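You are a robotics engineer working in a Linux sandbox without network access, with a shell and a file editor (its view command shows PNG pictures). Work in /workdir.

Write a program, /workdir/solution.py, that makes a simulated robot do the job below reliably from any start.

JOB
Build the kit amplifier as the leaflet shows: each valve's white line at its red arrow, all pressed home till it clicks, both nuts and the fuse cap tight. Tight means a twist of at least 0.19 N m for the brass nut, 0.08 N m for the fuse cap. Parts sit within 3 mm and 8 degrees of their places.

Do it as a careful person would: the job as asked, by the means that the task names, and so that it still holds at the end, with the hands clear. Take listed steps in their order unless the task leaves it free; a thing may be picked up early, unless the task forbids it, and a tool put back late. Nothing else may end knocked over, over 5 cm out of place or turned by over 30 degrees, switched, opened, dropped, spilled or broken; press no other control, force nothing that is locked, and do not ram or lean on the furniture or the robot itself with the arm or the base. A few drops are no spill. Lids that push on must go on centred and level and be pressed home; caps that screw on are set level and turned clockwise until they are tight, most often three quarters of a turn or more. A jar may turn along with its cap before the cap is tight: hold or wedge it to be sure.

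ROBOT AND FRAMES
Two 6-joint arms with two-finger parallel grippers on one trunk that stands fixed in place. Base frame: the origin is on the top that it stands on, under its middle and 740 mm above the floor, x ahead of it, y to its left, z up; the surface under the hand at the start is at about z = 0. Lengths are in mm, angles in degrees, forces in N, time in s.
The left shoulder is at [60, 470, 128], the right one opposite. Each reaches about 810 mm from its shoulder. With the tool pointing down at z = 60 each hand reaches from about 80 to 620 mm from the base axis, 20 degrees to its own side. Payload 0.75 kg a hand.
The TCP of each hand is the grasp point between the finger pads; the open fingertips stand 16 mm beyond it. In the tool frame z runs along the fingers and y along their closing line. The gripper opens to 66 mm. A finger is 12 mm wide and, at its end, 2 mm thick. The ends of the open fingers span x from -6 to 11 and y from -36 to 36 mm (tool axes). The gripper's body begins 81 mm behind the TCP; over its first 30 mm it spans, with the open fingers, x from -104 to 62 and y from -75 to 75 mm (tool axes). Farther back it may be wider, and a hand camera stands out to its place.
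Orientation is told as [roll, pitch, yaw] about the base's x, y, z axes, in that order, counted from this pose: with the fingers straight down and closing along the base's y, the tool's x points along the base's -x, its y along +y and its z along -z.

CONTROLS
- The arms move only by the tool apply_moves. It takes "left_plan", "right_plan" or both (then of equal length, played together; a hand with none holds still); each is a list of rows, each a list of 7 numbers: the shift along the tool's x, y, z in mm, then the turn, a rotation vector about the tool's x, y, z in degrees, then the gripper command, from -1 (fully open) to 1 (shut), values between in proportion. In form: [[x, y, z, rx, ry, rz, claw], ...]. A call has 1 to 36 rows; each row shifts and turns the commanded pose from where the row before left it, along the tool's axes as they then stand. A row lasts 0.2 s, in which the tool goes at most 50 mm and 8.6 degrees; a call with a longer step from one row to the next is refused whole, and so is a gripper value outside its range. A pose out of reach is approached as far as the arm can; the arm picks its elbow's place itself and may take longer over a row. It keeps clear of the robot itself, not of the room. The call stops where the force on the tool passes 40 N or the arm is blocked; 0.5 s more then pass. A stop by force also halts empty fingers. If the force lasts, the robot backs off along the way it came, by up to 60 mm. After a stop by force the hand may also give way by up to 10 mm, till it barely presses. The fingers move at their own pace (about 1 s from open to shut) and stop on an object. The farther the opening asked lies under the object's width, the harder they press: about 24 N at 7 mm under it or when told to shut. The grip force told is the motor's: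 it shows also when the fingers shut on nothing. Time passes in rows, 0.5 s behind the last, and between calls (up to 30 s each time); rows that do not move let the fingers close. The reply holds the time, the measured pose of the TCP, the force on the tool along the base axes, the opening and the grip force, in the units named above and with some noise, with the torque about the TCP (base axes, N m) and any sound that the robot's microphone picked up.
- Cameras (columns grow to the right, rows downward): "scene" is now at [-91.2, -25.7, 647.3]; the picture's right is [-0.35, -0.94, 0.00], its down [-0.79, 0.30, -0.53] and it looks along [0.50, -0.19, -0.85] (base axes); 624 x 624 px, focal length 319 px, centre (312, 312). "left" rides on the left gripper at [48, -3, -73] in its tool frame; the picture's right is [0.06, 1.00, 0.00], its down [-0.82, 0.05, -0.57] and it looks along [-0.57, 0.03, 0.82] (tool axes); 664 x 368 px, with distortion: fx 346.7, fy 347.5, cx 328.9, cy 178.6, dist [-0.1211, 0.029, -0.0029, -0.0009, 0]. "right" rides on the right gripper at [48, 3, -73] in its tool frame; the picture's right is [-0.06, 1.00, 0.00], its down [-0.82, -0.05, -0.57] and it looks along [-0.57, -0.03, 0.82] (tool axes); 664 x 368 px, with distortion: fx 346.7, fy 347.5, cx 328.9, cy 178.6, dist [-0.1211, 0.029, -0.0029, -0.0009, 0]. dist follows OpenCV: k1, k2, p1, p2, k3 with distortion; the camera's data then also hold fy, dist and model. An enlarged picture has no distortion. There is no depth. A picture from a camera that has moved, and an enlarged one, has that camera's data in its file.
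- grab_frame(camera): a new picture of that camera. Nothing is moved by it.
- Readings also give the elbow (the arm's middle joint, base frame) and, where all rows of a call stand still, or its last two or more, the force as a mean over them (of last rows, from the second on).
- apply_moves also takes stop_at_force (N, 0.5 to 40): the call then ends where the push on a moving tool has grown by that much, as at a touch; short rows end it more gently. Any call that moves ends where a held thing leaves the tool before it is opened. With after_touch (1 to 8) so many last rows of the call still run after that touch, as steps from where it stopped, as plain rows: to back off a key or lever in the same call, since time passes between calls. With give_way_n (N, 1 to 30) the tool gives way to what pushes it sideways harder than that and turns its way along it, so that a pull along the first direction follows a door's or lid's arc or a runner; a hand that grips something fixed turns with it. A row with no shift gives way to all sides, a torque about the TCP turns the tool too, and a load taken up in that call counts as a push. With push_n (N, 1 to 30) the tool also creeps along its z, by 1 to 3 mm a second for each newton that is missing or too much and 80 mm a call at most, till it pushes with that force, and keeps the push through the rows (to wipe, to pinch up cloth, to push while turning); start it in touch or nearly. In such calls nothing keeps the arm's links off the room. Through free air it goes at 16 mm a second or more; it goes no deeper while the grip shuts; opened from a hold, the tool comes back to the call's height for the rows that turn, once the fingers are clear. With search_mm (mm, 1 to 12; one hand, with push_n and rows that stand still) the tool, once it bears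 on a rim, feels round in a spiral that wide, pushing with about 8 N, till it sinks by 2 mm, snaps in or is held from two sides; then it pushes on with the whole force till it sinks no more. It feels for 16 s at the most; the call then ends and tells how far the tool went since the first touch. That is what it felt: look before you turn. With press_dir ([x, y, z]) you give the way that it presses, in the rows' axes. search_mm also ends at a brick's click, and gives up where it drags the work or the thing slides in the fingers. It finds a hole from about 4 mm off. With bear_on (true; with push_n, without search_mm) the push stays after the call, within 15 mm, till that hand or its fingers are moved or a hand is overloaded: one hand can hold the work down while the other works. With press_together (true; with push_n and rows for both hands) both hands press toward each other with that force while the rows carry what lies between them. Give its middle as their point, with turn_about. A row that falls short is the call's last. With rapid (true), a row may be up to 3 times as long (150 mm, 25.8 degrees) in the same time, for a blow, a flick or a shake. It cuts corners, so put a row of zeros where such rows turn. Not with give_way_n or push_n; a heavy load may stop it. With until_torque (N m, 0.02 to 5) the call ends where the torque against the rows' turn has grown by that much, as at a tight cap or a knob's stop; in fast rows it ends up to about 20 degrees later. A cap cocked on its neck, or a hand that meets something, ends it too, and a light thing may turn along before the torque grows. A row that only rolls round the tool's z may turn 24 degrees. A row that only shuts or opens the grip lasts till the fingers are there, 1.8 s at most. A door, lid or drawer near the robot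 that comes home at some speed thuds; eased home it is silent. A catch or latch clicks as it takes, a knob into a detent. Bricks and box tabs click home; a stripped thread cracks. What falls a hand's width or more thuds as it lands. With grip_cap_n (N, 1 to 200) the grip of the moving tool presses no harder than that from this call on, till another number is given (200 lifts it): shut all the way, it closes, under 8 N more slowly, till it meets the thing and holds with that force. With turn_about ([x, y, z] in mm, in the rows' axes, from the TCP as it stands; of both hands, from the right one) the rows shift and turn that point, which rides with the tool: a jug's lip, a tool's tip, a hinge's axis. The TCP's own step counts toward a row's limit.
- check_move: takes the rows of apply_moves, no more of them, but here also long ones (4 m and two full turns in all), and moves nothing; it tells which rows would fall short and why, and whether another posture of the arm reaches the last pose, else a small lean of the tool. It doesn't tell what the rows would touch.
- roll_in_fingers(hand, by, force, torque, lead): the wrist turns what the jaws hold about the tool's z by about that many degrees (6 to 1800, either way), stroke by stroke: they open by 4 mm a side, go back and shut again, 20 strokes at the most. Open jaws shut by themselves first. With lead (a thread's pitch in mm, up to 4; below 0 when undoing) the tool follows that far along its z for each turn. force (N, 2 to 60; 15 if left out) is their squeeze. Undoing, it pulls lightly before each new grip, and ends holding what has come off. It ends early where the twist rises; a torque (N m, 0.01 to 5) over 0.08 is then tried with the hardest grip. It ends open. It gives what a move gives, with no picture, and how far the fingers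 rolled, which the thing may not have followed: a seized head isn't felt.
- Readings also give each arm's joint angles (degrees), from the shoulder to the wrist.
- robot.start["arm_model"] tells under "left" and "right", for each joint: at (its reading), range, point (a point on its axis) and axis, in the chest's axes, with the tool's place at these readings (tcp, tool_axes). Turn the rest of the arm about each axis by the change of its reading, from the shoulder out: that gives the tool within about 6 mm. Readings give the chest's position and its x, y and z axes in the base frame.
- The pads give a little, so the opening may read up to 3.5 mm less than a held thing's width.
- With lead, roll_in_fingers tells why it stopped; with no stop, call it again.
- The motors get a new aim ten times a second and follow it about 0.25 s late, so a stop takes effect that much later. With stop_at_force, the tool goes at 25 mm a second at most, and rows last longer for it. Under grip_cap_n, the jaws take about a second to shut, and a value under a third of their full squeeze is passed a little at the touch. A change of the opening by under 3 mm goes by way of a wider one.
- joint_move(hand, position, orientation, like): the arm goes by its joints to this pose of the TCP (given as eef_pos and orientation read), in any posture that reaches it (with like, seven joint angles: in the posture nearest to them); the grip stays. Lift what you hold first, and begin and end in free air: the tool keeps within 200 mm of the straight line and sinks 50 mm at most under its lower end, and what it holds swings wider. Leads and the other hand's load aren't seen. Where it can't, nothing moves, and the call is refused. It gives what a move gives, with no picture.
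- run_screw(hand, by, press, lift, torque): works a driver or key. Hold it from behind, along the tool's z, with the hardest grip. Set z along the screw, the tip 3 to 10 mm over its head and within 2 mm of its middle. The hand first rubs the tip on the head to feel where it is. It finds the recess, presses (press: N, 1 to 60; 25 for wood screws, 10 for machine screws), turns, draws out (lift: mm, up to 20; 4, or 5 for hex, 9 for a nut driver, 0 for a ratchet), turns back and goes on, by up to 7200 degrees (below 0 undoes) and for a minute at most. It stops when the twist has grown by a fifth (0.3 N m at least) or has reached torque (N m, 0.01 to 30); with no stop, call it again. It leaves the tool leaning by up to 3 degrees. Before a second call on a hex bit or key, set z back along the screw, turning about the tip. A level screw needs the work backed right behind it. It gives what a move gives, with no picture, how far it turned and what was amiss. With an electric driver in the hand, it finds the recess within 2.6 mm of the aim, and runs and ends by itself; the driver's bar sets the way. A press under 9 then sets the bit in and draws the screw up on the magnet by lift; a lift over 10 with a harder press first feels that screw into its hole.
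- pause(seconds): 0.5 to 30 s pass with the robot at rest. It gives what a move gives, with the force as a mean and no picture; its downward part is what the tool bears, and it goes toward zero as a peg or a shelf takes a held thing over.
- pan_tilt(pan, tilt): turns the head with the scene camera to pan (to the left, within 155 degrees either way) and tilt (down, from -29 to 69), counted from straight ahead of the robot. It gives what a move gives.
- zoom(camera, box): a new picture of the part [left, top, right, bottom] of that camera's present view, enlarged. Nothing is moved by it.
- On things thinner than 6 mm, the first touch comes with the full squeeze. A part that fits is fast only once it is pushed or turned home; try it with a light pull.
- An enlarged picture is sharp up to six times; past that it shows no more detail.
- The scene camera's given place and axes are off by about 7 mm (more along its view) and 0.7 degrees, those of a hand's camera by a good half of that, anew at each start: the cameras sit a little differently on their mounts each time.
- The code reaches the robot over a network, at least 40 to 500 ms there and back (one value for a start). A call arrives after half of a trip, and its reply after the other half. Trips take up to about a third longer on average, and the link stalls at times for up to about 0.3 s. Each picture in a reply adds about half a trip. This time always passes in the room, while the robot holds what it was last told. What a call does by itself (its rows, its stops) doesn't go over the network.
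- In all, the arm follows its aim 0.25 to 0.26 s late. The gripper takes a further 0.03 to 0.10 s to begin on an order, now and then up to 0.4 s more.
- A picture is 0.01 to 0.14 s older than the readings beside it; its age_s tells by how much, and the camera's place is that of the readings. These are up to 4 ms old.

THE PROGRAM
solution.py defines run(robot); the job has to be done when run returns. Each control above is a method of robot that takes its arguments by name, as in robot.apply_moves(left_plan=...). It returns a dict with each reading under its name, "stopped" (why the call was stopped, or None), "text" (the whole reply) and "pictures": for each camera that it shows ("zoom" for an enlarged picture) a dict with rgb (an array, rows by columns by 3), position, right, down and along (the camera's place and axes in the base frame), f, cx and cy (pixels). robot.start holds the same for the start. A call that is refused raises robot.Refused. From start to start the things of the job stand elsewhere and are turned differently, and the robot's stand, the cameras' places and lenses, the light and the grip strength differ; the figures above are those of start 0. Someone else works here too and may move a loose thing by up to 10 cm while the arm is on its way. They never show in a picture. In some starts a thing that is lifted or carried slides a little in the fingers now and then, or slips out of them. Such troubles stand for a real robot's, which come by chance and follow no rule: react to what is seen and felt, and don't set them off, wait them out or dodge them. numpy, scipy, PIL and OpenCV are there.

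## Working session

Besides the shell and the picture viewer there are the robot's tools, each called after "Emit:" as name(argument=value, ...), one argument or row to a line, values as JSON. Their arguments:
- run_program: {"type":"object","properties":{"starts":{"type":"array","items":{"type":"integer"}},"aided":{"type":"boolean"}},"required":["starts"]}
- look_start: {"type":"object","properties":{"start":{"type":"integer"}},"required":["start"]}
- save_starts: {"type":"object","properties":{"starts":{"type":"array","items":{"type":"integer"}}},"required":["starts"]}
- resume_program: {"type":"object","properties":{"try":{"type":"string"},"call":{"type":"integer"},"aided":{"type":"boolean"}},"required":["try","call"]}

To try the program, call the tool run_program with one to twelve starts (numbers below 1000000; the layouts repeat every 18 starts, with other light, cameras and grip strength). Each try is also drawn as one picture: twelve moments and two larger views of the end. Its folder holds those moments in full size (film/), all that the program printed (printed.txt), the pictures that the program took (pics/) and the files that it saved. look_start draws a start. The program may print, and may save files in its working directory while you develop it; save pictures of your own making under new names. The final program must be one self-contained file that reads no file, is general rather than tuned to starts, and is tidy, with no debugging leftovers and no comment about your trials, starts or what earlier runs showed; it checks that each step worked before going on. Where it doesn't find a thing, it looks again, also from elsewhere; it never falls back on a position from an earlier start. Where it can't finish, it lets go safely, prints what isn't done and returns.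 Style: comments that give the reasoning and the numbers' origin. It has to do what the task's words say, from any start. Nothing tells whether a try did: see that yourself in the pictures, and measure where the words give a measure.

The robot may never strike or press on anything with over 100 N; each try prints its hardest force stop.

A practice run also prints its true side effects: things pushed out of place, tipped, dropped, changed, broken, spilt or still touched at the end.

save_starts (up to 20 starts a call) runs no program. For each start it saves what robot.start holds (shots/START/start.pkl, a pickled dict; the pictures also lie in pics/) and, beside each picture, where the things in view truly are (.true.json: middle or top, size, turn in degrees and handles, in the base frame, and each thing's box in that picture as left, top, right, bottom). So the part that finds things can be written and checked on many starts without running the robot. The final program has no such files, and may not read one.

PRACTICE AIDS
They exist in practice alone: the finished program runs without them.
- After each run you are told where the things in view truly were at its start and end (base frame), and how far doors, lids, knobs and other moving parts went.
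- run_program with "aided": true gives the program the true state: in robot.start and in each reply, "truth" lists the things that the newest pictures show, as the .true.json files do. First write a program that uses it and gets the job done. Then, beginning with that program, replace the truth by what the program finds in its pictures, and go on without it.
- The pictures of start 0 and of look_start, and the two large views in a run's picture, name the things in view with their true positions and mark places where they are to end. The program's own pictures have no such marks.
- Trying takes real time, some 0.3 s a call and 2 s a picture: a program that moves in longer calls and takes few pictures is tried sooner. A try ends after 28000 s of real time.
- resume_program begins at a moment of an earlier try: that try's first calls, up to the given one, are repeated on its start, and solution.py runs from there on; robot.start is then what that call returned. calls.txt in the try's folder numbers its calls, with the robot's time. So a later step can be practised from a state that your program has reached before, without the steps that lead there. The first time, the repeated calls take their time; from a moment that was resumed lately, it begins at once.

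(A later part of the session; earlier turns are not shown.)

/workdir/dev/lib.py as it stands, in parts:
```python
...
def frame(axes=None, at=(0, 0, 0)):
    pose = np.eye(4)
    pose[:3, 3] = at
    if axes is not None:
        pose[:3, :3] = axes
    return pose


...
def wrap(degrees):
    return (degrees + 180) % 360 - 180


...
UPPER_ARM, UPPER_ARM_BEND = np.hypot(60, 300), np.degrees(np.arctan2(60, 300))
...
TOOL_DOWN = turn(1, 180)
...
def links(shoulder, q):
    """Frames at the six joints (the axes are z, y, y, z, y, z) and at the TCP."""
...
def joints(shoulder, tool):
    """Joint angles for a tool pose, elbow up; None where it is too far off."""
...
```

```bash
cd /workdir; cat src/40_arm.py dev/hooks.py dev/e_base.py dev/e1.py build.py
```

```text
# ---------------------------------------------------------------------------------------------
# The arms. Links and ranges are those of robot.start["arm_model"]; both arms are counted with
# the right arm's signs, and the joint that has no range is left out.
# ---------------------------------------------------------------------------------------------

UPPER_ARM, UPPER_ARM_BEND = np.hypot(60, 300), np.degrees(np.arctan2(60, 300))
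FOREARM, WRIST_TO_TCP, OPENING = 300.0, 199.7, 66.0
TOOL_DOWN = turn(1, 180)
# Kept a few degrees inside the true ranges, and clear of the straight elbow and wrist.
JOINT_LOW = np.array([-165, -95, 24, -150, 12, -170])
JOINT_HIGH = np.array([165, 66, 168, 150, 123, 170])
# How far a command must lead each joint before its friction lets it slide, and the joints'
# stiffness in N mm a degree: both from steps back and forth in free air.
DEAD_BAND = np.array([0.3, 0.65, 0.65, 0.45, 0.35, 0.5])
STIFFNESS = np.array([2500.0, 3000.0, 1600.0, 250.0, 600.0, 180.0])


def links(shoulder, q):
    """Frames at the six joints (the axes are z, y, y, z, y, z) and at the TCP."""
    waist = shift(*shoulder) @ turn(2, q[0])
    upper = waist @ turn(1, q[1])
    elbow = upper @ shift(60, 0, 300) @ turn(1, q[2])
    forearm = elbow @ turn(2, q[3])
    wrist = forearm @ shift(z=FOREARM) @ turn(1, q[4])
    hand = wrist @ turn(2, q[5])
    return waist, upper, elbow, forearm, wrist, hand, hand @ shift(z=WRIST_TO_TCP)


def joints(shoulder, tool):
    """Joint angles for a tool pose, elbow up; None where it is too far off."""
    wrist = put(tool, -WRIST_TO_TCP * EZ) - shoulder
    far = length(wrist)
    if not 30 < far < UPPER_ARM + FOREARM:
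        return None
    bend = np.arccos((far ** 2 - UPPER_ARM ** 2 - FOREARM ** 2) / (2 * UPPER_ARM * FOREARM))
    lift = np.arctan2(FOREARM * np.sin(bend), UPPER_ARM + FOREARM * np.cos(bend))
    q0 = heading(wrist)
    q1 = np.degrees(np.arctan2(length(wrist[:2]), wrist[2]) - lift) - UPPER_ARM_BEND
    q2 = np.degrees(bend) + UPPER_ARM_BEND
    m = turn(1, -q1 - q2) @ turn(2, -q0) @ tool
    return np.array([q0, q1, q2, heading(m[:2, 2]), heading((m[2, 2], length(m[:2, 2]))),
                     heading((-m[2, 0], m[2, 1]))])


class Calibration:
    """A Kalman filter for all that the readings get wrong.

    For each arm: six joint offsets, its camera's seat (a twist) and the give of its three
    pitch joints under their own weight. Then the scene camera's seat and the chassis's pose.
    Every picture of the chassis ties them together.
    """

    ARM = {"left": slice(0, 15), "right": slice(15, 30)}
    SEAT = {"left": slice(6, 12), "right": slice(21, 27), "scene": slice(30, 36)}
    CHASSIS = slice(36, 42)

    def __init__(self):
        arm = [1.5, 1.5, 1.5, 2.5, 2.5, 2.5] + [3] * 3 + [0.4] * 3 + [0.4] * 3
        self.x = np.zeros(42)
        self.covariance = np.diag(np.array(arm * 2 + [6, 6, 9] + [0.6] * 3 + [1] * 6) ** 2)
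        self.anchor = np.eye(4)
        self.arms = {}

    def free_chassis(self, rough):
        """Forgets where the chassis was; it still stands flat on the table."""
        self.anchor = rough
        self.x[self.CHASSIS] = 0
        self.covariance[self.CHASSIS] = self.covariance[:, self.CHASSIS] = 0
        self.covariance[self.CHASSIS, self.CHASSIS] = np.diag(
            np.array([20, 20, 0.5, 0.03, 0.03, 4]) ** 2)

    def chassis(self, x=None):
        return self.anchor @ twist((self.x if x is None else x)[self.CHASSIS])

    def offsets(self, name, q, x=None):
        """True minus read joint angles. The give follows the lever of the links beyond."""
        own = (self.x if x is None else x)[self.ARM[name]]
        upper, fore, hand = np.sin(np.radians(np.cumsum(q[[1, 2, 4]]) + (UPPER_ARM_BEND, 0, 0)))
        return own[:6] + (0, own[12] * (upper + 0.6 * fore + 0.2 * hand),
                          own[13] * (fore + 0.3 * hand), 0, own[14] * hand, 0)

    def camera(self, view, x=None):
        x = self.x if x is None else x
        seat = twist(x[self.SEAT[view.camera]])
        if view.camera == "scene":
            return view.stated @ seat
        arm = self.arms[view.camera]
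        q = view.joints + self.offsets(arm.name, view.joints, x)
        return links(arm.shoulder, q)[-1] @ arm.mount @ seat

    def apparent(self, view):
        """How the chassis's apparent pose in a view depends on the state, and its covariance."""
        back = inverse(self.chassis()) @ self.camera(view)
        _, slopes = derivative(
            lambda x: untwist(back @ inverse(self.camera(view, x)) @ self.chassis(x)), self.x)
        # What no constant explains, about the camera: 0.25 mm and 0.05 degrees a picture.
        _, loose = derivative(lambda x: untwist(back @ twist(x) @ inverse(back)), np.zeros(6))
        noise = loose @ np.diag(np.array([0.25] * 3 + [0.05] * 3) ** 2) @ loose.T
        return slopes, noise, slopes @ self.covariance @ slopes.T + noise

    def learn(self, view, fit, slopes, noise):
        """Takes in a fit that was made with the expectation from apparent() as its prior."""
        expected = slopes @ self.covariance @ slopes.T + noise
        gain = self.covariance @ slopes.T @ np.linalg.inv(expected)
        seen, before = inverse(view.pose) @ fit.pose, self.x
        for _ in range(3):
            miss = untwist(inverse(self.chassis()) @ self.camera(view) @ seen)
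            self.x = before + gain @ (miss + slopes @ (self.x - before))
        self.covariance = self.covariance - gain @ (expected - fit.covariance) @ gain.T
        if view.camera != "scene":
            # Load and posture change the offsets a little, so the filter never quite freezes.
            first = self.ARM[view.camera].start
            self.covariance[range(first, first + 6), range(first, first + 6)] += 0.02 ** 2
        view.pose = self.chassis() @ inverse(seen)


def hand_hulls(width):
    """Corners of the gripper's convex pieces in the tool frame, for an opening."""
    def slab(xs, ys, z):
        return [(x, y, z) for x in xs for y in ys]

    hulls = [slab((-26, 30), (-76, 76), -75) + slab((-26, 58), (-76, 76), -102),
             slab((-112, 30), (-28, 28), -97) + slab((-112, 30), (-28, 28), -200)]
    for side in (-1, 1):
        tip, root = side * (width / 2 + np.array([0, 2.5])), side * (width / 2 + np.array([2, 22]))
        hulls.append(slab((-5, 8), tip, 16.5) + slab((-27, 31), root, -42)
                     + slab((-24, 28), root, -75))
    return [np.array(hull, float) for hull in hulls]


class Arm:
    """One arm, moved by true poses of its TCP."""

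    def __init__(self, robot, name, calibration):
        self.robot, self.name, self.calibration = robot, name, calibration
        calibration.arms[name] = self
        model = robot.start["arm_model"][name]
        self.shoulder = np.add(robot.start["chest position"], model["point"][1])
        self.signs = np.array([model["axis"][0][2], 1, 1] * 2)[[0, 1, 2, 3, 4, 3]]
        self.read(robot.start)
        self.mount = inverse(self.stated) @ stated_pose(robot.start["pictures"][name])
        self.command = self.stated
        self.synced = False
        self.sag = np.zeros(6)
        self.claw = -1.0

    def read(self, reply):
        self.reply = reply
        axes = Rotation.from_euler("xyz", reply[self.name + "_orientation"], degrees=True)
        self.stated = frame(axes.as_matrix(), reply[self.name + "_eef_pos"]) @ TOOL_DOWN
        self.q = self.joints_at(self.stated)
        self.width = reply[self.name + "_width"]
        return reply

    def joints_at(self, stated):
        """The joint readings are rounded to 0.1 degree, the pose is finer: use that if it can."""
        told = np.delete(self.reply[self.name + "_joint angles"], 2) * self.signs
        q = joints(self.shoulder, stated)
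        return told if q is None or q[2] < 20 else told + wrap(q - told)

    def pose_at(self, q):
        return links(self.shoulder, q + self.calibration.offsets(self.name, q))[-1]

    @property
    def pose(self):
        return self.pose_at(self.q)

    def solve(self, pose):
        """Joint readings that give a true pose; None out of reach."""
        q = joints(self.shoulder, pose)
        if q is not None:
            q = q - self.calibration.offsets(self.name, q - self.calibration.offsets(self.name, q))
            if (q > JOINT_LOW).all() and (q < JOINT_HIGH).all():
                return q
        return None

    def play(self, commands, **options):
        """Plays commanded joint angles, a row for each, split up where a row would be too long."""
        rows = []
        for q in commands:
            goal = links(self.shoulder, q)[-1]
            whole = untwist(inverse(self.command) @ goal)
            count = int(max(length(whole[:3]) / 48, length(whole[3:]) / 8.4)) + 1
            for left in range(count, 0, -1):
                step = untwist(inverse(self.command) @ goal) / left
                self.command = self.command @ twist(step)
                rows.append([*map(float, step), float(self.claw)])
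        for first in range(0, len(rows), 36):
            reply = self.send(rows[first:first + 36], **options)
            if reply["stopped"]:
                break
        return reply

    def send(self, rows, **options):
        reply = self.read(self.robot.apply_moves(**{self.name + "_plan": rows}, **options))
        if reply["stopped"] or "short" in reply["text"] or "push_n" in options:
            self.lose_command()
        return reply

    def lose_command(self):
        """After a stop or a guided move the robot's command is no longer the one counted here."""
        self.command, self.synced = self.stated, False

    def sync(self):
        """joint_move takes an absolute pose, which makes the command known again."""
        if not self.synced:
            goal = links(self.shoulder, self.q + self.sag)[-1]
            turns = Rotation.from_matrix((goal @ TOOL_DOWN)[:3, :3]).as_euler("xyz", degrees=True)
            self.read(self.robot.joint_move(
                hand=self.name, position=goal[:3, 3].tolist(), orientation=turns.tolist(),
                like=self.reply[self.name + "_joint angles"]))
            self.command, self.synced = goal, True

    def follow(self, path, **options):
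        """Runs through joint angles, each led by its dead band, and ends with no lead."""
        steps = np.diff([self.q, *path], axis=0)
        lead = np.clip(4 * steps, -DEAD_BAND, DEAD_BAND)
        commands = [*(path + lead), path[-1] + lead[-1], path[-1]]
        return self.play(np.array(commands) + self.sag, **options)

    def sweep(self, *stops):
        """Joint angles from here through the stops, one set for each row, slower at the end."""
        path, q = [], self.q
        for stop in stops:
            marks = [self.pose_at(q + (stop - q) * k / 4) for k in range(5)]
            steps = np.array([untwist(inverse(a) @ b) for a, b in zip(marks, marks[1:])])
            count = int(4 * max(length(steps[:, :3]).max() / 40, length(steps[:, 3:]).max() / 7.5)) + 1
            path += [q + (stop - q) * (k + 1) / count for k in range(count)]
            q = stop
        before = path[-2] if len(path) > 1 else self.q
        return np.array(path[:-1] + [before + 0.7 * (q - before), q])

    def set_opening(self, width):
        self.claw = float(np.clip(1 - 2 * width / OPENING, -1, 1))
import pickle, time, traceback
np.set_printoptions(precision=2, suppress=True, linewidth=200)
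class Spy:
    """dev only: logs every call"""
    def __init__(s, robot):
        s._r=robot; s.start=robot.start; s.Refused=robot.Refused; s.log=[]; s.n=0; s.truth=robot.start.get('truth'); s.t=0; s.arms={}
    def __getattr__(s, name):
        def call(**kw):
            r=getattr(s._r,name)(**kw); s.n+=1; s.t=r.get('t',s.t)
            if r.get('truth') and r.get('pictures'): s.truth=r['truth']
            s.log.append(dict(n=s.n,name=name,kw=kw,r={k:v for k,v in r.items() if k not in('pictures','truth')},cmd={k:(a.command.copy(),a.synced) for k,a in s.arms.items()}))
            extra=[l for l in r['text'].split('\n') if not l.startswith(('t:','left_','right_','chest','head pan','left joints','right joints')) and 'it has an f' not in l and l.strip()]
            if extra and name not in('grab_frame',): print('   [%d %s]'%(s.n,name),' | '.join(extra),flush=True)
            return r
        return call
    def save(s): pickle.dump(s.log,open('calls.pkl','wb'))
def down(at,yaw,pitch=0): return shift(*at)@turn(2,yaw)@turn(1,pitch)@TOOL_DOWN
class B:
    def __init__(s,robot):
        s.robot=robot; s.cal=Calibration(); s.arms={n:Arm(robot,n,s.cal) for n in('left','right')}; robot.arms=s.arms; s.pics=[]
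    def look(s,cam,at=None,half=None,tag=None):
        if at is None: p=s.robot.grab_frame(camera=cam)['pictures'][cam]
        else:
            v=View(s.robot.start['pictures'][cam],cam) if cam!='scene' else s.overview
            if cam!='scene': a=s.arms[cam]; v.joints=a.q
            v.pose=s.cal.camera(v); u=v.project(at); w=max(half*v.scale(at),26)*v.size/v.size.min(); u=np.clip(u,w,v.size-w)
            p=s.robot.zoom(camera=cam,box=[*map(float,u-w),*map(float,u+w)])['pictures']['zoom']
        v=View(p,cam)
        if cam!='scene': a=s.arms[cam]; v.joints=a.joints_at(v.stated@inverse(a.mount))
        v.pose=s.cal.camera(v)
        for a in s.arms.values():
            if cam in('scene',a.name):
                for h in hand_hulls(a.width)[(0 if cam=='scene' else 2):]: v.cover(put(a.pose,h))
        s.pics.append(dict(n=s.robot.n,p=p,cam=cam,pose=v.pose,tag=tag,chassis=s.cal.chassis(),tool={k:(a.pose,a.width) for k,a in s.arms.items()},truth=s.robot.truth))
        return v
    def see(s,v,wide=False):
        out=lambda v,p: chassis_outline(put(inverse(p),v.eye))
        sl,no,ex=s.cal.apparent(v); guess=start=s.cal.chassis()
        if wide:
            em=EdgeMap(v,v.size/2,v.size.max()/2+20,2); best=[]
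            for yaw in (-6,-3,0,3,6):
                p=guess@turn(2,yaw); sc,d=em.best(moved(p,out(v,p)),70); best.append((sc,d,p))
            sc,d,p=max(best,key=lambda b:b[0]); start=v.pose@twist(np.r_[0,0,0,np.degrees(d[::-1]/v.focal*(-1,1)),0])@inverse(v.pose)@p
        f=Fit([v],out,guess,ex,(8,6,4,3,2,2) if wide else (4,3,2,2),start)
        print('see',v.camera,'%.2f'%f.support,f.count,untwist(inverse(guess)@f.pose),flush=True)
        if f.support>.5: s.cal.learn(v,f,sl,no); s.pics[-1]['pose']=v.pose; s.pics[-1]['chassis']=s.cal.chassis()
        return f
    def go(s,a,*poses):
        qs=[a.solve(p) for p in poses]; assert all(q is not None for q in qs),[untwist(p) for p in poses]
        a.sync(); return a.follow(a.sweep(*qs))
    def park(s,a):
        p=a.pose.copy(); p[2,3]=max(p[2,3],230)
        s.go(a,*([p] if a.solve(p) is not None else []),down((300,a.shoulder[1],280),0))
    def setup(s,names=('left','right')):
        for a in s.arms.values(): s.park(a)
        s.robot.pan_tilt(pan=0,tilt=60); s.overview=v=s.look('scene')
        s.cal.free_chassis(chassis_candidates(v)[0]); s.see(s.look('scene',put(s.cal.chassis(),50*EZ),190),True)
        for n in names:
            a=s.arms[n]; c=s.cal.chassis()[:3,3]; az=heading(c-a.shoulder)
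            for i,(dy,pitch,z,back) in enumerate(((0,0,220,90),(60,0,190,70),(0,-25,190,110),(-60,0,190,70),(0,15,200,70))):
                P=c-put(turn(2,az+dy),back*EX); d=P[:2]-a.shoulder[:2]; P[:2]=a.shoulder[:2]+unit(d)*min(length(d),470); P[2]=z
                s.go(a,down(P,az+dy,pitch)); s.see(s.look(n),i<3)
            s.park(a)
        print('chassis',untwist(s.cal.chassis())); print(s.cal.x[:30].reshape(2,15)); print(np.sqrt(np.diag(s.cal.covariance)))
def run(robot):
    robot=Spy(robot); b=B(robot); T=time.time()
    try: experiment(b)
    except Exception: traceback.print_exc()
    robot.save(); pickle.dump(b.pics,open('pics.pkl','wb')); print('real',time.time()-T)
def experiment(b):
    b.setup()
    for n in ('left','right'):
      a=b.arms[n]; s=np.sign(a.shoulder[1])
      for P in ((300,s*400,200),(330,s*30,190)):
        b.go(a,down(P,-s*30)); q=a.solve(down(P,-s*30))
        print('arrive',q-a.q)
        for sg in (1,-1,1):
            d=sg*np.array([1,1,-1,1,1,1])
            a.play([q+d*k for k in (1,2,3,3)]); print(' push',q+3*d-a.q)
            b.robot.pause(seconds=1.0); a.read(b.robot.pause(seconds=1.0)); print('  rest',q+3*d-a.q)
        a.follow(np.array([q])); print('follow',q-a.q)
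        for k in range(3): a.follow(np.array([q])); print('again',q-a.q,untwist(inverse(a.pose_at(q))@a.pose))
        a.read(b.robot.pause(seconds=8.0)); print('  long',q-a.q)
      b.park(a)
import sys,glob
src=''.join(open(f).read() for f in sorted(glob.glob('/workdir/src/*.py')))
extra=''.join('\n\n'+open(f).read() for f in sys.argv[1:])
open('/workdir/solution.py','w').write(src+extra)
open('/workdir/dev/lib.py','w').write(src)
compile(src+extra,'solution.py','exec')
```

```bash
cd /workdir; for s in 6 7 16; do echo == $s; head -40 runs/007_start$s/printed.txt | cut -c1-220; done; python3 - <<'E'
import json
for s in (6,7,16):
    t=json.load(open(f'shots/{s}/pics/000_scene.true.json'))
    th=t if isinstance(t,list) else t.get('things',t)
    for x in th:
        if 'chassis' in json.dumps(x): print(s,x)
E
```

```text
== 6
see scene 0.89 599 [-1.7  -4.12 10.51  0.09  0.43 -1.12]
see left 0.92 498 [-15.01   6.58   3.86   1.52   2.08  -2.01]
see left 0.94 368 [ 2.88 -2.04  1.    0.13  0.12 -0.06]
see left 0.94 459 [-0.98 -2.05 -0.6  -0.2  -0.12 -0.15]
see left 0.82 362 [ 0.19 -1.53 -0.14 -0.1  -0.07 -0.02]
see left 0.88 491 [ 0.25  0.5  -0.17  0.06 -0.02  0.04]
see right 0.93 490 [ -2.85 -23.47   5.42  -3.75   1.51   0.98]
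see right 0.88 436 [ 0.75  1.92 -1.1  -0.09 -0.23 -0.09]
see right 0.95 447 [ 1.93 -1.24 -1.12 -0.16 -0.04  0.07]
see right 0.87 381 [ 0.58 -0.36 -0.05  0.09 -0.06  0.02]
see right 0.90 504 [-0.32  0.28  0.19 -0.    0.04 -0.02]
chassis [256.85 -72.     0.06  -0.01   0.   -88.21]
[[ 0.45  0.92 -0.32 -2.17 -2.1  -1.63 -0.02  1.47  3.55  0.12  0.08  0.04 -0.21  0.03 -0.08]
 [ 0.65  0.42  0.02 -3.65 -0.79  1.69  2.01  0.86  4.19  0.14 -0.32 -0.19 -0.02 -0.13 -0.2 ]]
[0.13 0.49 0.53 0.07 0.19 0.43 0.45 0.69 0.9  0.11 0.23 0.32 0.26 0.36 0.22 0.15 0.37 0.49 0.07 0.21 0.44 0.52 0.63 0.81 0.08 0.23 0.32 0.21 0.35 0.24 1.83 1.5  0.86 0.11 0.14 0.13 1.16 1.12 0.49
 0.03 0.03 0.13]
arrive [-0.17 -0.54 -0.89 -0.08  0.19 -0.33]
 push [ 0.26 -0.02 -1.15  0.09  0.24  0.18]
  rest [ 0.28 -0.08 -1.03  0.    0.21  0.2 ]
 push [-0.52 -0.71 -0.17 -0.   -0.14 -0.64]
  rest [-0.48 -0.72 -0.21 -0.03 -0.18 -0.59]
 push [ 0.33 -0.27 -0.91  0.09  0.12  0.44]
  rest [ 0.24 -0.28 -0.81  0.11  0.14  0.35]
follow [-0.42 -0.39 -0.48  0.03  0.02 -0.4 ]
again [-0.24 -0.21 -0.28 -0.05  0.07 -0.21] [ 0.91  1.03  2.34  0.05  0.42 -0.02]
again [ 0.06 -0.06 -0.4  -0.11  0.15 -0.01] [ 0.99 -0.11  2.33 -0.04  0.32  0.08]
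again [-0.18 -0.11 -0.38  0.08  0.13 -0.05] [ 1.04  0.25  2.41  0.16  0.33 -0.13]
  long [-0.23 -0.18 -0.43  0.02  0.07 -0.11]
arrive [ 0.08 -0.78 -1.07 -0.01  0.35  0.24]
 push [ 0.05 -0.63 -0.67  0.25 -0.23  0.2 ]
  rest [ 0.04 -0.64 -0.64  0.21 -0.17  0.19]
 push [-0.07 -2.15  0.09 -0.18 -0.33 -0.19]
  rest [-0.02 -2.01 -0.08 -0.23 -0.21 -0.16]
 push [ 0.06 -0.54 -0.76  0.29  0.14 -0.04]
  rest [ 0.03 -0.6  -0.65  0.28  0.09 -0.07]
follow [ 0.18 -1.39 -0.91  0.12  0.32 -0.06]
again [-0.09 -1.09 -0.57 -0.06 -0.2   0.03] [ 0.56  1.44 12.69 -0.94  1.6  -0.13]
again [-0.02 -0.93 -0.82  0.12  0.2   0.05] [ 0.63  0.12 12.53 -0.63  1.41 -0.05]
again [-0.02 -0.96 -0.85 -0.02  0.09  0.02] [ 0.84  0.69 12.97 -0.84  1.51 -0.04]
  long [ 0.03 -1.01 -0.66 -0.02 -0.05  0.06]
== 7
see scene 0.94 599 [-0.38  2.05 -4.31 -0.27  0.07 -0.03]
see left 0.90 522 [  4.11 -10.79  -3.04   0.78   0.15  -4.17]
see left 0.89 414 [-1.97  0.67 -0.6  -0.07  0.41  0.06]
see left 0.94 467 [-0.63  1.28 -0.14  0.27  0.19  0.11]
see left 0.89 418 [ 0.39 -0.37  0.38  0.08 -0.04  0.02]
see left 0.92 488 [ 0.18 -0.14  0.11  0.    0.01 -0.03]
see right 0.91 506 [ 0.08  5.51 -0.01  2.29 -1.54  5.21]
see right 0.90 429 [ 0.42 -2.96 -0.9   0.09 -0.63 -0.02]
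see right 0.92 477 [-0.61  1.02 -0.26  0.1  -0.19  0.02]
see right 0.88 429 [-0.48  0.06  0.49 -0.   -0.01  0.04]
see right 0.85 493 [-0.57 -0.02  0.09 -0.03  0.08 -0.01]
chassis [306.32  -6.44  -0.03   0.01   0.   -89.82]
[[ 0.7  -0.41 -0.1  -0.53  0.44 -3.59  0.33 -0.13 -0.5   0.25 -0.24 -0.28  0.13 -0.07 -0.03]
 [-1.31 -0.23  0.59  3.35 -0.74  4.    2.18 -2.29 -3.24 -0.07 -0.4  -0.2   0.12 -0.04 -0.13]]
[0.14 0.47 0.51 0.07 0.18 0.44 0.49 0.73 0.9  0.09 0.23 0.32 0.23 0.37 0.24 0.14 0.44 0.51 0.07 0.19 0.44 0.52 0.7  0.89 0.08 0.23 0.32 0.22 0.36 0.24 1.94 1.49 0.86 0.1  0.14 0.14 1.15 1.16 0.49
 0.03 0.03 0.15]
arrive [ 0.2  -0.43 -0.81  0.07  0.21  0.04]
 push [ 0.14 -0.12 -1.25  0.2   0.33  0.38]
  rest [ 0.21 -0.1  -1.15  0.15  0.34  0.44]
 push [-0.07 -1.18  0.15 -0.19 -0.29 -0.04]
  rest [ 0.04 -0.95 -0.06 -0.27 -0.18  0.07]
 push [ 0.2  -0.01 -1.37  0.2   0.34  0.34]
  rest [ 0.16 -0.04 -1.19  0.23  0.3   0.3 ]
follow [-0.06 -0.56 -0.65  0.17  0.14  0.07]
again [ 0.01 -0.29 -0.66 -0.28  0.13  0.19] [ 2.04  0.45  4.69 -0.08  0.86 -0.14]
again [ 0.05 -0.27 -0.6   0.13  0.03  0.08] [ 1.79 -1.15  4.28  0.33  0.79 -0.04]
again [ 0.01 -0.31 -0.52 -0.06  0.06 -0.04] [ 1.55 -0.19  4.08  0.12  0.77  0.06]
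  long [ 0.05 -0.33 -0.55 -0.06  0.1   0.  ]
arrive [-0.06 -0.87 -0.66  0.25 -0.29 -0.03]
 push [ 0.09 -0.29 -1.46  0.3   0.14  0.51]
  rest [ 0.08 -0.36 -1.28  0.26  0.12  0.5 ]
 push [-0.32 -2.09 -0.06 -0.1  -0.23 -0.35]
  rest [-0.29 -1.99 -0.17 -0.1  -0.21 -0.32]
 push [ 0.09 -0.45 -1.22  0.25  0.16  0.3 ]
  rest [ 0.07 -0.59 -0.92  0.25  0.01  0.27]
follow [ 0.11 -1.39 -0.8   0.24  0.16  0.03]
again [-0.11 -1.36 -0.44 -0.15  0.14  0.06] [-1.23  1.05 14.61 -0.93  1.4  -0.2 ]
again [-0.01 -1.32 -0.47  0.16 -0.07  0.1 ] [ 0.43 -0.28 14.3  -0.75  1.71 -0.09]
again [ 0.01 -1.27 -0.46 -0.06  0.34 -0.2 ] [-1.06 -0.44 13.91 -0.72  1.21  0.2 ]
  long [-0.07 -1.24 -0.58  0.02  0.24 -0.27]
== 16
see scene 0.91 599 [ 4.42 -1.44 -7.68  0.47 -0.23  0.5 ]
see left 0.85 459 [ 2.28  1.75 -0.51 -0.42 -0.62 -0.1 ]
see left 0.91 486 [-3.04  4.47 -0.85 -0.08  0.5   0.04]
see left 0.86 471 [ 1.35  1.44  1.58 -0.01 -0.28  0.18]
see left 0.88 481 [ 0.49 -0.05  0.69 -0.09 -0.15 -0.02]
see left 0.86 421 [-0.09  0.17 -0.28  0.05 -0.01  0.01]
see right 0.92 466 [14.25  0.11 -5.06 -1.47 -2.31  1.54]
see right 0.94 446 [-2.23 -0.42  1.26 -0.13 -0.1  -0.02]
see right 0.91 487 [ 1.68  0.46  0.27 -0.   -0.13 -0.09]
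see right 0.92 450 [-0.25 -0.04 -0.15  0.04 -0.08  0.  ]
see right 0.91 424 [ 0.   -0.18  0.48 -0.02 -0.04  0.02]
chassis [258.15 -35.57  -0.     0.    -0.02  -1.82]
[[ 0.33 -0.41 -0.16  0.13  1.49 -0.46 -2.77 -2.98  0.88 -0.15 -0.41 -0.24  0.06  0.   -0.  ]
 [-0.69 -0.65  0.27  2.71 -0.09  0.58 -0.4  -2.1  -3.86 -0.09  0.01 -0.    0.2  -0.1   0.13]]
[0.14 0.46 0.52 0.07 0.17 0.43 0.47 0.69 0.85 0.07 0.23 0.32 0.23 0.37 0.23 0.15 0.37 0.49 0.07 0.19 0.44 0.54 0.63 0.8  0.07 0.23 0.32 0.2  0.35 0.24 1.59 1.45 0.93 0.1  0.13 0.14 1.19 1.11 0.49
 0.03 0.03 0.14]
arrive [-0.08 -0.83 -0.63  0.04 -0.06 -0.22]
 push [ 0.14  0.03 -1.05  0.24 -0.    0.24]
  rest [ 0.17 -0.01 -0.94  0.15 -0.04  0.27]
 push [ 0.19 -0.66 -0.15 -0.21 -0.24  0.27]
  rest [ 0.15 -0.63 -0.23 -0.1  -0.2   0.21]
 push [ 0.24 -0.02 -1.1   0.19  0.21  0.55]
  rest [ 0.26 -0.07 -0.96  0.1   0.15  0.58]
follow [ 0.05 -0.65 -0.2   0.16 -0.18  0.  ]
again [ 0.03 -0.58  0.01 -0.18 -0.16  0.02] [-0.08  0.53  2.47  0.    0.75  0.03]
again [-0.02 -0.39 -0.08  0.26  0.24 -0.09] [-1.18 -0.57  2.11  0.31  0.16  0.04]
again [ 0.02 -0.4  -0.11 -0.15 -0.13  0.01] [0.49 0.32 2.28 0.   0.65 0.03]
  long [ 0.11 -0.35 -0.28 -0.18 -0.1   0.1 ]
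arrive [-0.08 -1.05 -0.53 -0.07 -0.18 -0.19]
 push [ 0.08  0.08 -2.18  0.27  0.89  0.22]
  rest [ 0.06 -0.01 -2.01  0.27  0.8   0.19]
 push [-0.19 -2.01 -0.12 -0.02 -0.04 -0.18]
  rest [-0.17 -1.92 -0.18 -0.02 -0.06 -0.16]
 push [ 0.19 -0.68 -0.78 -0.    0.12  0.25]
  rest [ 0.16 -0.79 -0.56 -0.    0.01  0.21]
follow [ 0.18 -1.88 -0.3   0.26  0.02  0.12]
again [-0.15 -1.76  0.49 -0.07 -0.27 -0.16] [-2.6   0.43 13.39 -0.79  1.32 -0.  ]
again [-0.08 -1.75  0.09  0.07 -0.14 -0.07] [-1.5  -0.23 15.37 -0.8   1.62  0.  ]
again [-0.1  -1.34 -0.93 -0.02  0.42 -0.1 ] [-0.6   0.73 16.87 -0.9   1.62  0.  ]
  long [-0.06 -1.22 -1.02 -0.02  0.39 -0.06]
6 {'name': 'amplifier chassis', 'centre': [250.0, -67.0, 54.0], 'size': [324.0, 194.0, 108.0], 'yaw': -88.0, 'tilt': 0, 'foot_top_z': [0.0, 108.0], 'box': [231, 256, 401, 368]}
7 {'name': 'amplifier chassis', 'centre': [303.0, -8.0, 54.0], 'size': [324.0, 194.0, 108.0], 'yaw': -90.0, 'tilt': 0, 'foot_top_z': [0.0, 108.0], 'box': [235, 273, 383, 358]}
16 {'name': 'amplifier chassis', 'centre': [259.0, -37.0, 54.0], 'size': [324.0, 194.0, 108.0], 'yaw': -2.0, 'tilt': 0, 'foot_top_z': [0.0, 108.0], 'box': [266, 268, 356, 395]}
```

```bash
cd /workdir; ls tmp | head -80; ls runs; cat mont.py; cat shots/0/pics/000_scene.true.json | head -c 3000
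```

```text
C.pkl
D.pkl
a.png
b.png
g.pkl
m0.png
m1.png
m2.png
002_start0
003_start0
004_start4
005_start0
005_start1
005_start2
005_start3
005_start4
005_start5
006_start12
007_start16
007_start6
007_start7
import sys
from PIL import Image
def mont(files,out,cols,scale=1.0):
    ims=[Image.open(f).convert('RGB') if isinstance(f,str) else Image.fromarray(f) for f in files]
    ims=[i.resize((int(i.width*scale),int(i.height*scale)),Image.LANCZOS) for i in ims]
    w=max(i.width for i in ims);h=max(i.height for i in ims)
    W=Image.new('RGB',(w*cols,h*((len(ims)+cols-1)//cols)))
    for k,i in enumerate(ims): W.paste(i,((k%cols)*w,(k//cols)*h))
    W.save(out)
if __name__=='__main__':
    mont(sys.argv[4:],sys.argv[1],int(sys.argv[2]),float(sys.argv[3]))
{"time_s": 0.0, "things": [{"name": "amplifier chassis", "centre": [218.0, -177.0, 54.0], "size": [324.0, 194.0, 108.0], "yaw": 2.0, "tilt": 0, "foot_top_z": [0.0, 108.0], "box": [263, 262, 404, 418]}, {"name": "output transformer", "centre": [380.0, 12.0, 22.0], "size": [52.0, 52.0, 44.0], "yaw": -87.0, "tilt": 0, "foot_top_z": [0.0, 44.0], "box": [215, 287, 242, 316]}, {"name": "output transformer", "centre": [463.0, 97.0, 22.0], "size": [52.0, 52.0, 44.0], "yaw": 137.0, "tilt": 0, "foot_top_z": [0.0, 44.0], "box": [174, 272, 202, 300]}, {"name": "fuse", "centre": [310.0, -571.0, 20.0], "size": [6.0, 6.0, 32.0], "yaw": -90.0, "tilt": 0, "foot_top_z": [4.0, 36.0]}, {"name": "brass nut", "centre": [249.0, -5.0, 7.0], "size": [24.0, 24.0, 13.0], "yaw": 37.0, "tilt": 0, "foot_top_z": [0.0, 13.0], "box": [245, 341, 257, 353]}, {"name": "brass nut", "centre": [121.0, 102.0, 7.0], "size": [24.0, 24.0, 13.0], "yaw": 0.0, "tilt": 0, "foot_top_z": [0.0, 13.0], "box": [208, 412, 222, 426]}, {"name": "plug-in capacitor", "centre":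 [493.0, 181.0, 29.0], "size": [28.0, 28.0, 58.0], "yaw": -6.0, "tilt": 0, "foot_top_z": [0.0, 58.0], "box": [140, 272, 160, 293]}, {"name": "plug-in capacitor", "centre": [156.0, -23.0, 29.0], "size": [28.0, 28.0, 58.0], "yaw": -178.0, "tilt": 0, "foot_top_z": [0.0, 58.0], "box": [260, 367, 277, 388]}, {"name": "rectifier valve", "centre": [435.0, -365.0, 51.0], "size": [37.0, 37.0, 102.0], "yaw": 53.0, "tilt": 0, "foot_top_z": [0.0, 102.0], "box": [355, 222, 371, 253]}, {"name": "small valve", "centre": [306.0, -335.0, 29.0], "size": [21.0, 21.0, 57.0], "yaw": 123.0, "tilt": 0, "foot_top_z": [0.0, 57.0], "box": [367, 274, 378, 291]}, {"name": "small valve", "centre": [358.0, -515.0, 19.0], "size": [21.0, 21.0, 57.0], "yaw": -20.0, "tilt": 63, "foot_top_z": [-5.0, 43.0], "box": [418, 242, 430, 261]}, {"name": "valve shield", "centre": [363.0, -315.0, 24.0], "size": [27.0, 27.0, 48.0], "yaw": 83.0, "tilt": 0, "foot_top_z": [0.0, 48.0], "box": [349, 259, 362, 279]}, {"name": "valve shield", "centre": [176.0, -310.0, 24.0], "size": [27.0, 27.0, 48.0], "yaw": 86.0, "tilt": 0, "foot_top_z": [0.0, 48.0], "box": [380, 319, 396, 340]}, {"name": "power valve", "centre": [451.0, -423.0, 48.0], "size": [32.0, 32.0, 95.0], "yaw": 0.0, "tilt": 0, "foot_top_z": [0.0, 95.0], "box": [371, 214, 387, 244]}, {"name": "power valve", "centre": [517.0, -609.0, 48.0], "size": [32.0, 32.0, 95.0], "yaw": 44.0, "tilt": 0, "foot_top_z": [0.0, 95.0], "box": [417, 183, 435, 213]}, {"name": "fuse cap", "centre": [207.0, -534.0, 15.0], "size": [22.0, 22.0, 30.0], "yaw": -130.0, "tilt": 0, "foot_top_z": [0.0, 30.0], "box": [455, 286, 469, 300]}]}
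```

```bash
cd /workdir; ls runs/007_start6; cat > dev/reg1.py <<'E'
import sys,pickle; sys.path.insert(0,'/workdir/dev')
from lib import *
np.set_printoptions(precision=3, suppress=True, linewidth=200)
def jac(sh,q):
    L=links(sh,q); ax=[2,1,1,2,1,2]; p=L[-1][:3,3]
    return np.array([np.r_[np.cross(L[i][:3,ax[i]],p-L[i][:3,3]),L[i][:3,ax[i]]] for i in range(6)]).T
def rows(run):
    log=pickle.load(open(run+'/calls.pkl','rb')); out=[]
    for e in log:
        r=e['r']
        if e['name'] not in('apply_moves','pause') or 'left_eef_pos' not in r: continue
        for n,s in(('left',1),('right',-1)):
            cmd,syn=e['cmd'][n]
            if not syn: continue
            sh=np.array([60,470*s,128.]); st=frame(Rotation.from_euler('xyz',r[n+'_orientation'],degrees=True).as_matrix(),r[n+'_eef_pos'])@TOOL_DOWN
            q=joints(sh,st); qc=joints(sh,cmd)
            if q is None or qc is None: continue
            F=r.get(n+'_mean force',r[n+'_wrist_force'])
            tau=jac(sh,q).T@np.r_[F,1000*np.array(r[n+'_moment'])]
            out.append((n,q,wrap(qc-q),tau,e['name'],n+'_plan' in e['kw']))
    return out
if __name__=='__main__':
  for run in sys.argv[1:]:
    R=rows(run)
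    for n in('left','right'):
        q=np.array([r[1] for r in R if r[0]==n]); d=np.array([r[2] for r in R if r[0]==n]); t=np.array([r[3] for r in R if r[0]==n])
        up,fo,ha=np.sin(np.radians(np.cumsum(q[:,[1,2,4]],1)+(UPPER_ARM_BEND,0,0))).T
        print(run,n,len(q))
        for j in range(6):
            G={1:[up,fo,ha],2:[fo,ha],4:[ha]}.get(j,[])
            A=np.column_stack([d[:,j],np.ones(len(q))]+G); c=np.linalg.lstsq(A,-t[:,j],rcond=None)[0]
            print('  j',j,'K %.0f'%c[0],'sag',-c[1:]/c[0],'rms %.0f'%np.std(A@c+t[:,j]),'of %.0f'%np.std(t[:,j]))
E
OPENBLAS_NUM_THREADS=1 python3 dev/reg1.py runs/007_start6 runs/007_start7 runs/007_start16
```

```text
calls.pkl
calls.txt
film
film.png
pics
pics.pkl
printed.txt
solution.py
runs/007_start6 left 76
  j 0 K 62 sag [-0.23] rms 183 of 183
  j 1 K -575 sag [-5.9   -1.831  5.322 -0.289] rms 283 of 390
  j 2 K 2390 sag [ 2.356 -3.056 -2.25 ] rms 845 of 1072
  j 3 K 644 sag [-0.101] rms 123 of 147
  j 4 K -426 sag [ 0.198 10.051] rms 776 of 820
  j 5 K 147 sag [-0.043] rms 43 of 51
runs/007_start6 right 75
  j 0 K 345 sag [0.094] rms 134 of 145
  j 1 K -766 sag [-18.664  -0.802  18.286   0.71 ] rms 328 of 391
  j 2 K 2208 sag [ 42.529 -43.603  -3.328] rms 803 of 1110
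  j 3 K 560 sag [0.022] rms 129 of 142
  j 4 K -22 sag [  6.798 198.626] rms 783 of 832
  j 5 K 106 sag [-0.241] rms 41 of 44
runs/007_start7 left 76
  j 0 K 429 sag [0.078] rms 149 of 156
  j 1 K -1039 sag [-18.697  -1.27   18.373   0.345] rms 292 of 486
  j 2 K 4186 sag [ 5.241 -5.928 -0.063] rms 570 of 1341
  j 3 K 552 sag [-0.038] rms 106 of 129
  j 4 K -2225 sag [0.01  1.255] rms 931 of 1015
  j 5 K 156 sag [0.008] rms 35 of 44
runs/007_start7 right 75
  j 0 K 333 sag [-0.314] rms 187 of 200
  j 1 K -1052 sag [-10.731  -1.644  10.254   0.11 ] rms 300 of 479
  j 2 K 2074 sag [ 36.068 -36.91   -4.231] rms 963 of 1313
  j 3 K 555 sag [0.105] rms 97 of 112
  j 4 K -546 sag [-0.052 10.139] rms 938 of 1006
  j 5 K 62 sag [-0.283] rms 41 of 45
runs/007_start16 left 76
  j 0 K 172 sag [-0.047] rms 158 of 161
  j 1 K -1168 sag [-15.507  -1.069  15.198  -1.002] rms 337 of 535
  j 2 K 2111 sag [ 54.132 -55.161  -2.627] rms 1001 of 1424
  j 3 K 668 sag [-0.028] rms 116 of 135
  j 4 K -644 sag [-0.14   6.509] rms 1000 of 1061
  j 5 K 99 sag [-0.198] rms 33 of 39
runs/007_start16 right 75
  j 0 K 590 sag [-0.015] rms 168 of 183
  j 1 K -1051 sag [ 15.595  -0.939 -16.169  -1.064] rms 344 of 427
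  j 2 K 1807 sag [ 66.802 -68.174  -4.322] rms 821 of 1110
  j 3 K 278 sag [0.013] rms 122 of 129
  j 4 K -235 sag [ 0.026 10.699] rms 767 of 785
  j 5 K 143 sag [-0.191] rms 44 of 47
```

```bash
cd /workdir; cat > tmp/q.py <<'E'
import sys; sys.path.insert(0,'dev')
from reg1 import *
log=pickle.load(open('runs/007_start7/calls.pkl','rb'))
k=0
for e in log:
    r=e['r']; n='left'
    if 'left_eef_pos' not in r or e['n']<30 or e['n']>62: continue
    cmd,syn=e['cmd'][n]; sh=np.array([60,470,128.]); st=frame(Rotation.from_euler('xyz',r[n+'_orientation'],degrees=True).as_matrix(),r[n+'_eef_pos'])@TOOL_DOWN
    q=joints(sh,st); qc=joints(sh,cmd); F=r[n+'_wrist_force']; M=r[n+'_moment']
    print(e['n'],e['name'][:5],np.round(qc-q,2),F,r.get(n+'_mean force'),M,np.round(jac(sh,q).T@np.r_[F,1000*np.array(M)]))
print(log[40]['r']['text'])
E
OPENBLAS_NUM_THREADS=1 python3 tmp/q.py
```

```text
30 apply [ 0.2  -0.43 -0.81  0.07  0.21  0.04] [0.1, -1.0, -0.6] None [0.06, 0.0, 0.05] [-181.  192.  100. -134.  -62.  -51.]
31 apply [ 0.14 -0.12 -1.25  0.2   0.33  0.38] [-4.7, 0.3, -3.1] None [-0.11, -0.06, 0.09] [ -72.  396. 1900. -316.  797.  -88.]
32 pause [ 0.13 -0.16 -1.13  0.2   0.26  0.36] [-4.5, 0.9, -2.7] [-5.2, 0.32, -3.12] [-0.08, -0.08, 0.11] [ 107.  285. 1761. -154.  783. -111.]
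33 pause [ 0.21 -0.1  -1.15  0.15  0.34  0.44] [-4.8, -0.1, -2.9] [-4.4, 0.17, -2.83] [-0.05, -0.06, 0.07] [-198.  359. 1856. -337.  815.  -72.]
34 apply [-0.06 -1.18  0.15 -0.19 -0.28 -0.04] [5.5, -1.4, 2.3] None [0.08, 0.03, -0.13] [   51.  -158. -1986.   167. -1081.   129.]
35 pause [ 0.   -0.92 -0.07 -0.24 -0.11  0.03] [6.0, -1.1, 1.7] [5.26, -1.3, 2.3] [0.09, 0.07, -0.05] [  246.    56. -1850.   248. -1114.    48.]
36 pause [ 0.04 -0.95 -0.06 -0.27 -0.18  0.07] [4.8, -0.7, 2.3] [4.67, -1.0, 1.96] [0.06, 0.06, -0.06] [  218.  -191. -1751.   215.  -884.    58.]
37 apply [ 0.2  -0.01 -1.37  0.2   0.34  0.34] [-6.3, 0.6, -3.5] None [-0.06, -0.07, 0.05] [-120.  392. 2404. -288. 1115.  -52.]
38 pause [ 0.18 -0.07 -1.25  0.2   0.29  0.32] [-4.2, 0.0, -1.7] [-4.99, 0.58, -3.18] [-0.04, -0.07, 0.07] [-142.   85. 1376. -261.  712.  -73.]
39 pause [ 0.16 -0.04 -1.19  0.23  0.3   0.3 ] [-4.4, 0.3, -2.5] [-4.76, 0.45, -3.02] [-0.06, -0.04, 0.01] [-138.  292. 1690. -240.  776.  -10.]
40 apply [-0.06 -0.55 -0.65  0.17  0.14  0.07] [1.2, 0.0, -1.6] None [-0.08, -0.04, -0.04] [  46.  411.  134.    8. -297.   41.]
41 apply [ 0.01 -0.29 -0.66 -0.28  0.13  0.19] [1.3, -0.1, 0.2] None [0.11, 0.03, -0.04] [  27.   94. -301.  158. -193.   39.]
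42 apply [ 0.05 -0.27 -0.6   0.13  0.03  0.08] [-0.8, -0.5, -0.5] None [0.06, 0.0, 0.02] [-157.  102.  312.  -88.  140.  -21.]
43 apply [ 0.01 -0.31 -0.52 -0.06  0.06 -0.04] [-2.0, 0.7, 0.1] None [0.04, -0.06, -0.02] [   6. -209.  427.   75.  377.   19.]
44 pause [ 0.05 -0.33 -0.55 -0.06  0.1   0.  ] [-0.7, 0.0, 0.1] [-1.52, 0.55, -0.11] [0.05, -0.04, 0.02] [-30. -92. 106.  16. 111. -21.]
45 apply [-0.06 -0.87 -0.66  0.25 -0.29 -0.03] [-2.5, 3.5, -1.4] None [0.0, 0.05, 0.0] [-175.  543. 1120. -112.  873.    1.]
46 apply [ 0.09 -0.3  -1.46  0.3   0.14  0.51] [-8.3, 12.1, -4.3] None [-0.08, -0.02, 0.08] [ 149. 1580. 3488.  -78. 2780.  -82.]
47 pause [ 0.08 -0.4  -1.23  0.3   0.02  0.49] [-7.4, 11.0, -4.1] [-7.59, 10.94, -4.13] [-0.07, -0.02, 0.07] [ 195. 1538. 3205.  -47. 2509.  -72.]
48 pause [ 0.08 -0.36 -1.28  0.26  0.12  0.5 ] [-6.5, 10.3, -3.4] [-7.27, 10.1, -3.53] [-0.06, -0.04, 0.06] [ 360. 1215. 2833.   50. 2302.  -64.]
49 apply [-0.32 -2.08 -0.06 -0.1  -0.23 -0.35] [7.6, -14.0, 2.9] None [0.07, -0.02, -0.1] [   80.  -628. -3418.    49. -3131.    98.]
50 pause [-0.3  -2.04 -0.1  -0.1  -0.23 -0.33] [6.6, -12.4, 3.2] [6.99, -12.53, 3.26] [0.06, -0.03, -0.09] [   11.  -890. -3214.    26. -2770.    89.]
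51 pause [-0.29 -1.98 -0.17 -0.1  -0.21 -0.32] [6.3, -12.0, 2.8] [6.6, -11.54, 2.94] [0.07, 0.01, -0.05] [    9.  -679. -2987.   -11. -2644.    47.]
52 apply [ 0.09 -0.45 -1.22  0.25  0.16  0.3 ] [-8.1, 12.2, -4.2] None [-0.11, -0.01, 0.08] [ 266. 1517. 3431.  -59. 2758.  -81.]
53 pause [ 0.08 -0.52 -1.07  0.25  0.08  0.28] [-7.2, 10.5, -3.5] [-7.72, 11.35, -4.06] [-0.09, -0.02, 0.09] [ 155. 1239. 2933.  -71. 2400.  -92.]
54 pause [ 0.07 -0.59 -0.92  0.25  0.01  0.27] [-6.7, 10.8, -3.7] [-6.97, 10.23, -3.51] [-0.06, -0.05, 0.02] [ 386. 1350. 2988.   73. 2394.  -25.]
55 apply [ 0.11 -1.39 -0.8   0.24  0.16  0.03] [-1.2, -0.2, -1.0] None [-0.08, 0.04, 0.0] [-586.  450.  315. -299.   33.    2.]
56 apply [-0.11 -1.36 -0.45 -0.15  0.14  0.06] [2.2, -3.7, 0.9] None [-0.02, -0.06, -0.03] [  -48.  -323. -1006.    35.  -903.    28.]
57 apply [-0.01 -1.32 -0.47  0.16 -0.07  0.1 ] [1.7, -2.4, 1.1] None [0.0, 0.08, 0.02] [ 135. -397. -753.  -20. -537.  -18.]
58 apply [ 0.01 -1.27 -0.47 -0.06  0.34 -0.2 ] [3.2, -7.0, 1.8] None [-0.02, -0.07, 0.0] [ -451.  -641. -1814.  -115. -1572.    -2.]
59 pause [-0.07 -1.24 -0.58  0.02  0.24 -0.27] [2.8, -5.1, 1.3] [3.28, -5.73, 1.73] [-0.01, -0.11, 0.04] [  -82.  -478. -1385.    52. -1218.   -43.]
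60 apply [ 0.08 -0.19 -0.8  -0.05  0.01  0.07] [-1.8, 0.8, -0.9] None [0.02, 0.1, 0.0] [190.  55. 648. 170. 458.   1.]
61 apply [ 0.08 -0.22 -0.76 -0.05 -0.    0.07] [-1.4, -0.5, -0.8] None [0.01, 0.08, 0.02] [-102.   71.  533.  -91.  356.  -19.]
62 apply [ 0.08 -0.23 -0.75 -0.05  0.    0.07] [-1.0, -0.4, -1.7] None [-0.03, 0.04, 0.0] [ -97.  305.  694. -115.  232.    1.]
t: 84.5
left_eef_pos: [299.3, 399.9, 192.9]
left_orientation: [0.5, 1.1, -34.2]
left_wrist_force: [1.3, -0.1, 0.2]
left_moment: [0.11, 0.03, -0.04]
left_width: 66.1
left_gripper_force: 0.0
left_joint angles: [17.0, -19.7, 0.0, 117.0, -0.8, 83.7, -17.2]
left_elbow: [19.0, 482.3, 431.2]
right_eef_pos: [298.8, -474.7, 278.3]
right_orientation: [-3.4, 1.4, 4.7]
right_wrist_force: [-0.8, -0.1, -1.2]
right_moment: [0.01, -0.01, 0.03]
right_width: 65.9
right_gripper_force: 0.1
right_joint angles: [1.7, -21.3, 0.0, 102.0, -3.5, 100.6, -3.6]
right_elbow: [8.0, -473.3, 426.2]
left joints allow a turn about the tool's z of: [150.0, -190.0]
chest position: [-0.1, 0.2, 128.1]
chest axes: [[1.0, 0.0, 0.0], [0.0, 1.0, 0.0], [0.0, 0.0, 1.0]]
head pan, tilt: [0.0, 60.1]
```

```bash
cd /workdir; cat > dev/reg2.py <<'E'
from reg1 import *
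def rows2(run):
    log=pickle.load(open(run+'/calls.pkl','rb')); out=[]
    for e in log:
        r=e['r']
        if e['name'] not in('apply_moves','pause') or 'left_eef_pos' not in r: continue
        for n,s in(('left',1),('right',-1)):
            cmd,syn=e['cmd'][n]
            if not syn: continue
            sh=np.array([60,470*s,128.]); st=frame(Rotation.from_euler('xyz',r[n+'_orientation'],degrees=True).as_matrix(),r[n+'_eef_pos'])@TOOL_DOWN
            q=joints(sh,st); qc=joints(sh,cmd)
            if q is None or qc is None: continue
            out.append((n,q,wrap(qc-q),np.array(r.get(n+'_mean force',r[n+'_wrist_force'])),np.array(r[n+'_moment'])*1000,jac(sh,q)))
    return out
for run in sys.argv[1:]:
  R=rows2(run)
  for n in('left','right'):
    A=[];b=[];M=[]
    for m,q,d,F,Mo,J in R:
        if m!=n: continue
        up,fo,ha=np.sin(np.radians(np.cumsum(q[[1,2,4]])+(UPPER_ARM_BEND,0,0)))
        Ji=-np.linalg.inv(J.T)
        cols=[Ji[:,j]*d[j] for j in range(6)]+[-Ji[:,1]*up,-Ji[:,1]*fo,-Ji[:,2]*fo,-Ji[:,4]*ha]
        A.append(np.array(cols).T); b.append(np.r_[F,Mo])
    A=np.array(A); b=np.array(b)
    c=np.linalg.lstsq(A[:,:3].reshape(-1,10),b[:,:3].ravel(),rcond=None)[0]
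    print(run,n,'K',c[:6].round(),'sag',c[6:]/c[[1,1,2,4]],'rms',np.std(A[:,:3]@c-b[:,:3]).round(2),np.std(b[:,:3]).round(2))
E
cd dev; OPENBLAS_NUM_THREADS=1 python3 reg2.py ../runs/007_start6 ../runs/007_start7 ../runs/007_start16
```

```text
../runs/007_start6 left K [  114.  2240.   429. 17806. -1671.   157.] sag [-0.87  -0.4   -0.112 -0.277] rms 1.42 2.75
../runs/007_start6 right K [  482.  2869.   610. 17196.  -822.    49.] sag [-0.603 -0.504 -0.481 -2.361] rms 1.2 2.69
../runs/007_start7 left K [ 287. 1452. 1339. 1592. -725.  190.] sag [-0.717 -0.442 -0.593 -0.97 ] rms 0.94 3.25
../runs/007_start7 right K [  215.  2164.  1075. 11558. -1773.  -122.] sag [-1.451 -0.574 -0.449 -1.336] rms 1.1 3.27
../runs/007_start16 left K [-213. 2781.  -79. 2441. -429.  367.] sag [-0.846 -0.464 -0.422 -4.117] rms 1.7 3.39
../runs/007_start16 right K [ 700. 2183.  457.  816. -881.  -95.] sag [-0.821 -0.38  -0.617 -1.178] rms 1.33 2.58
```

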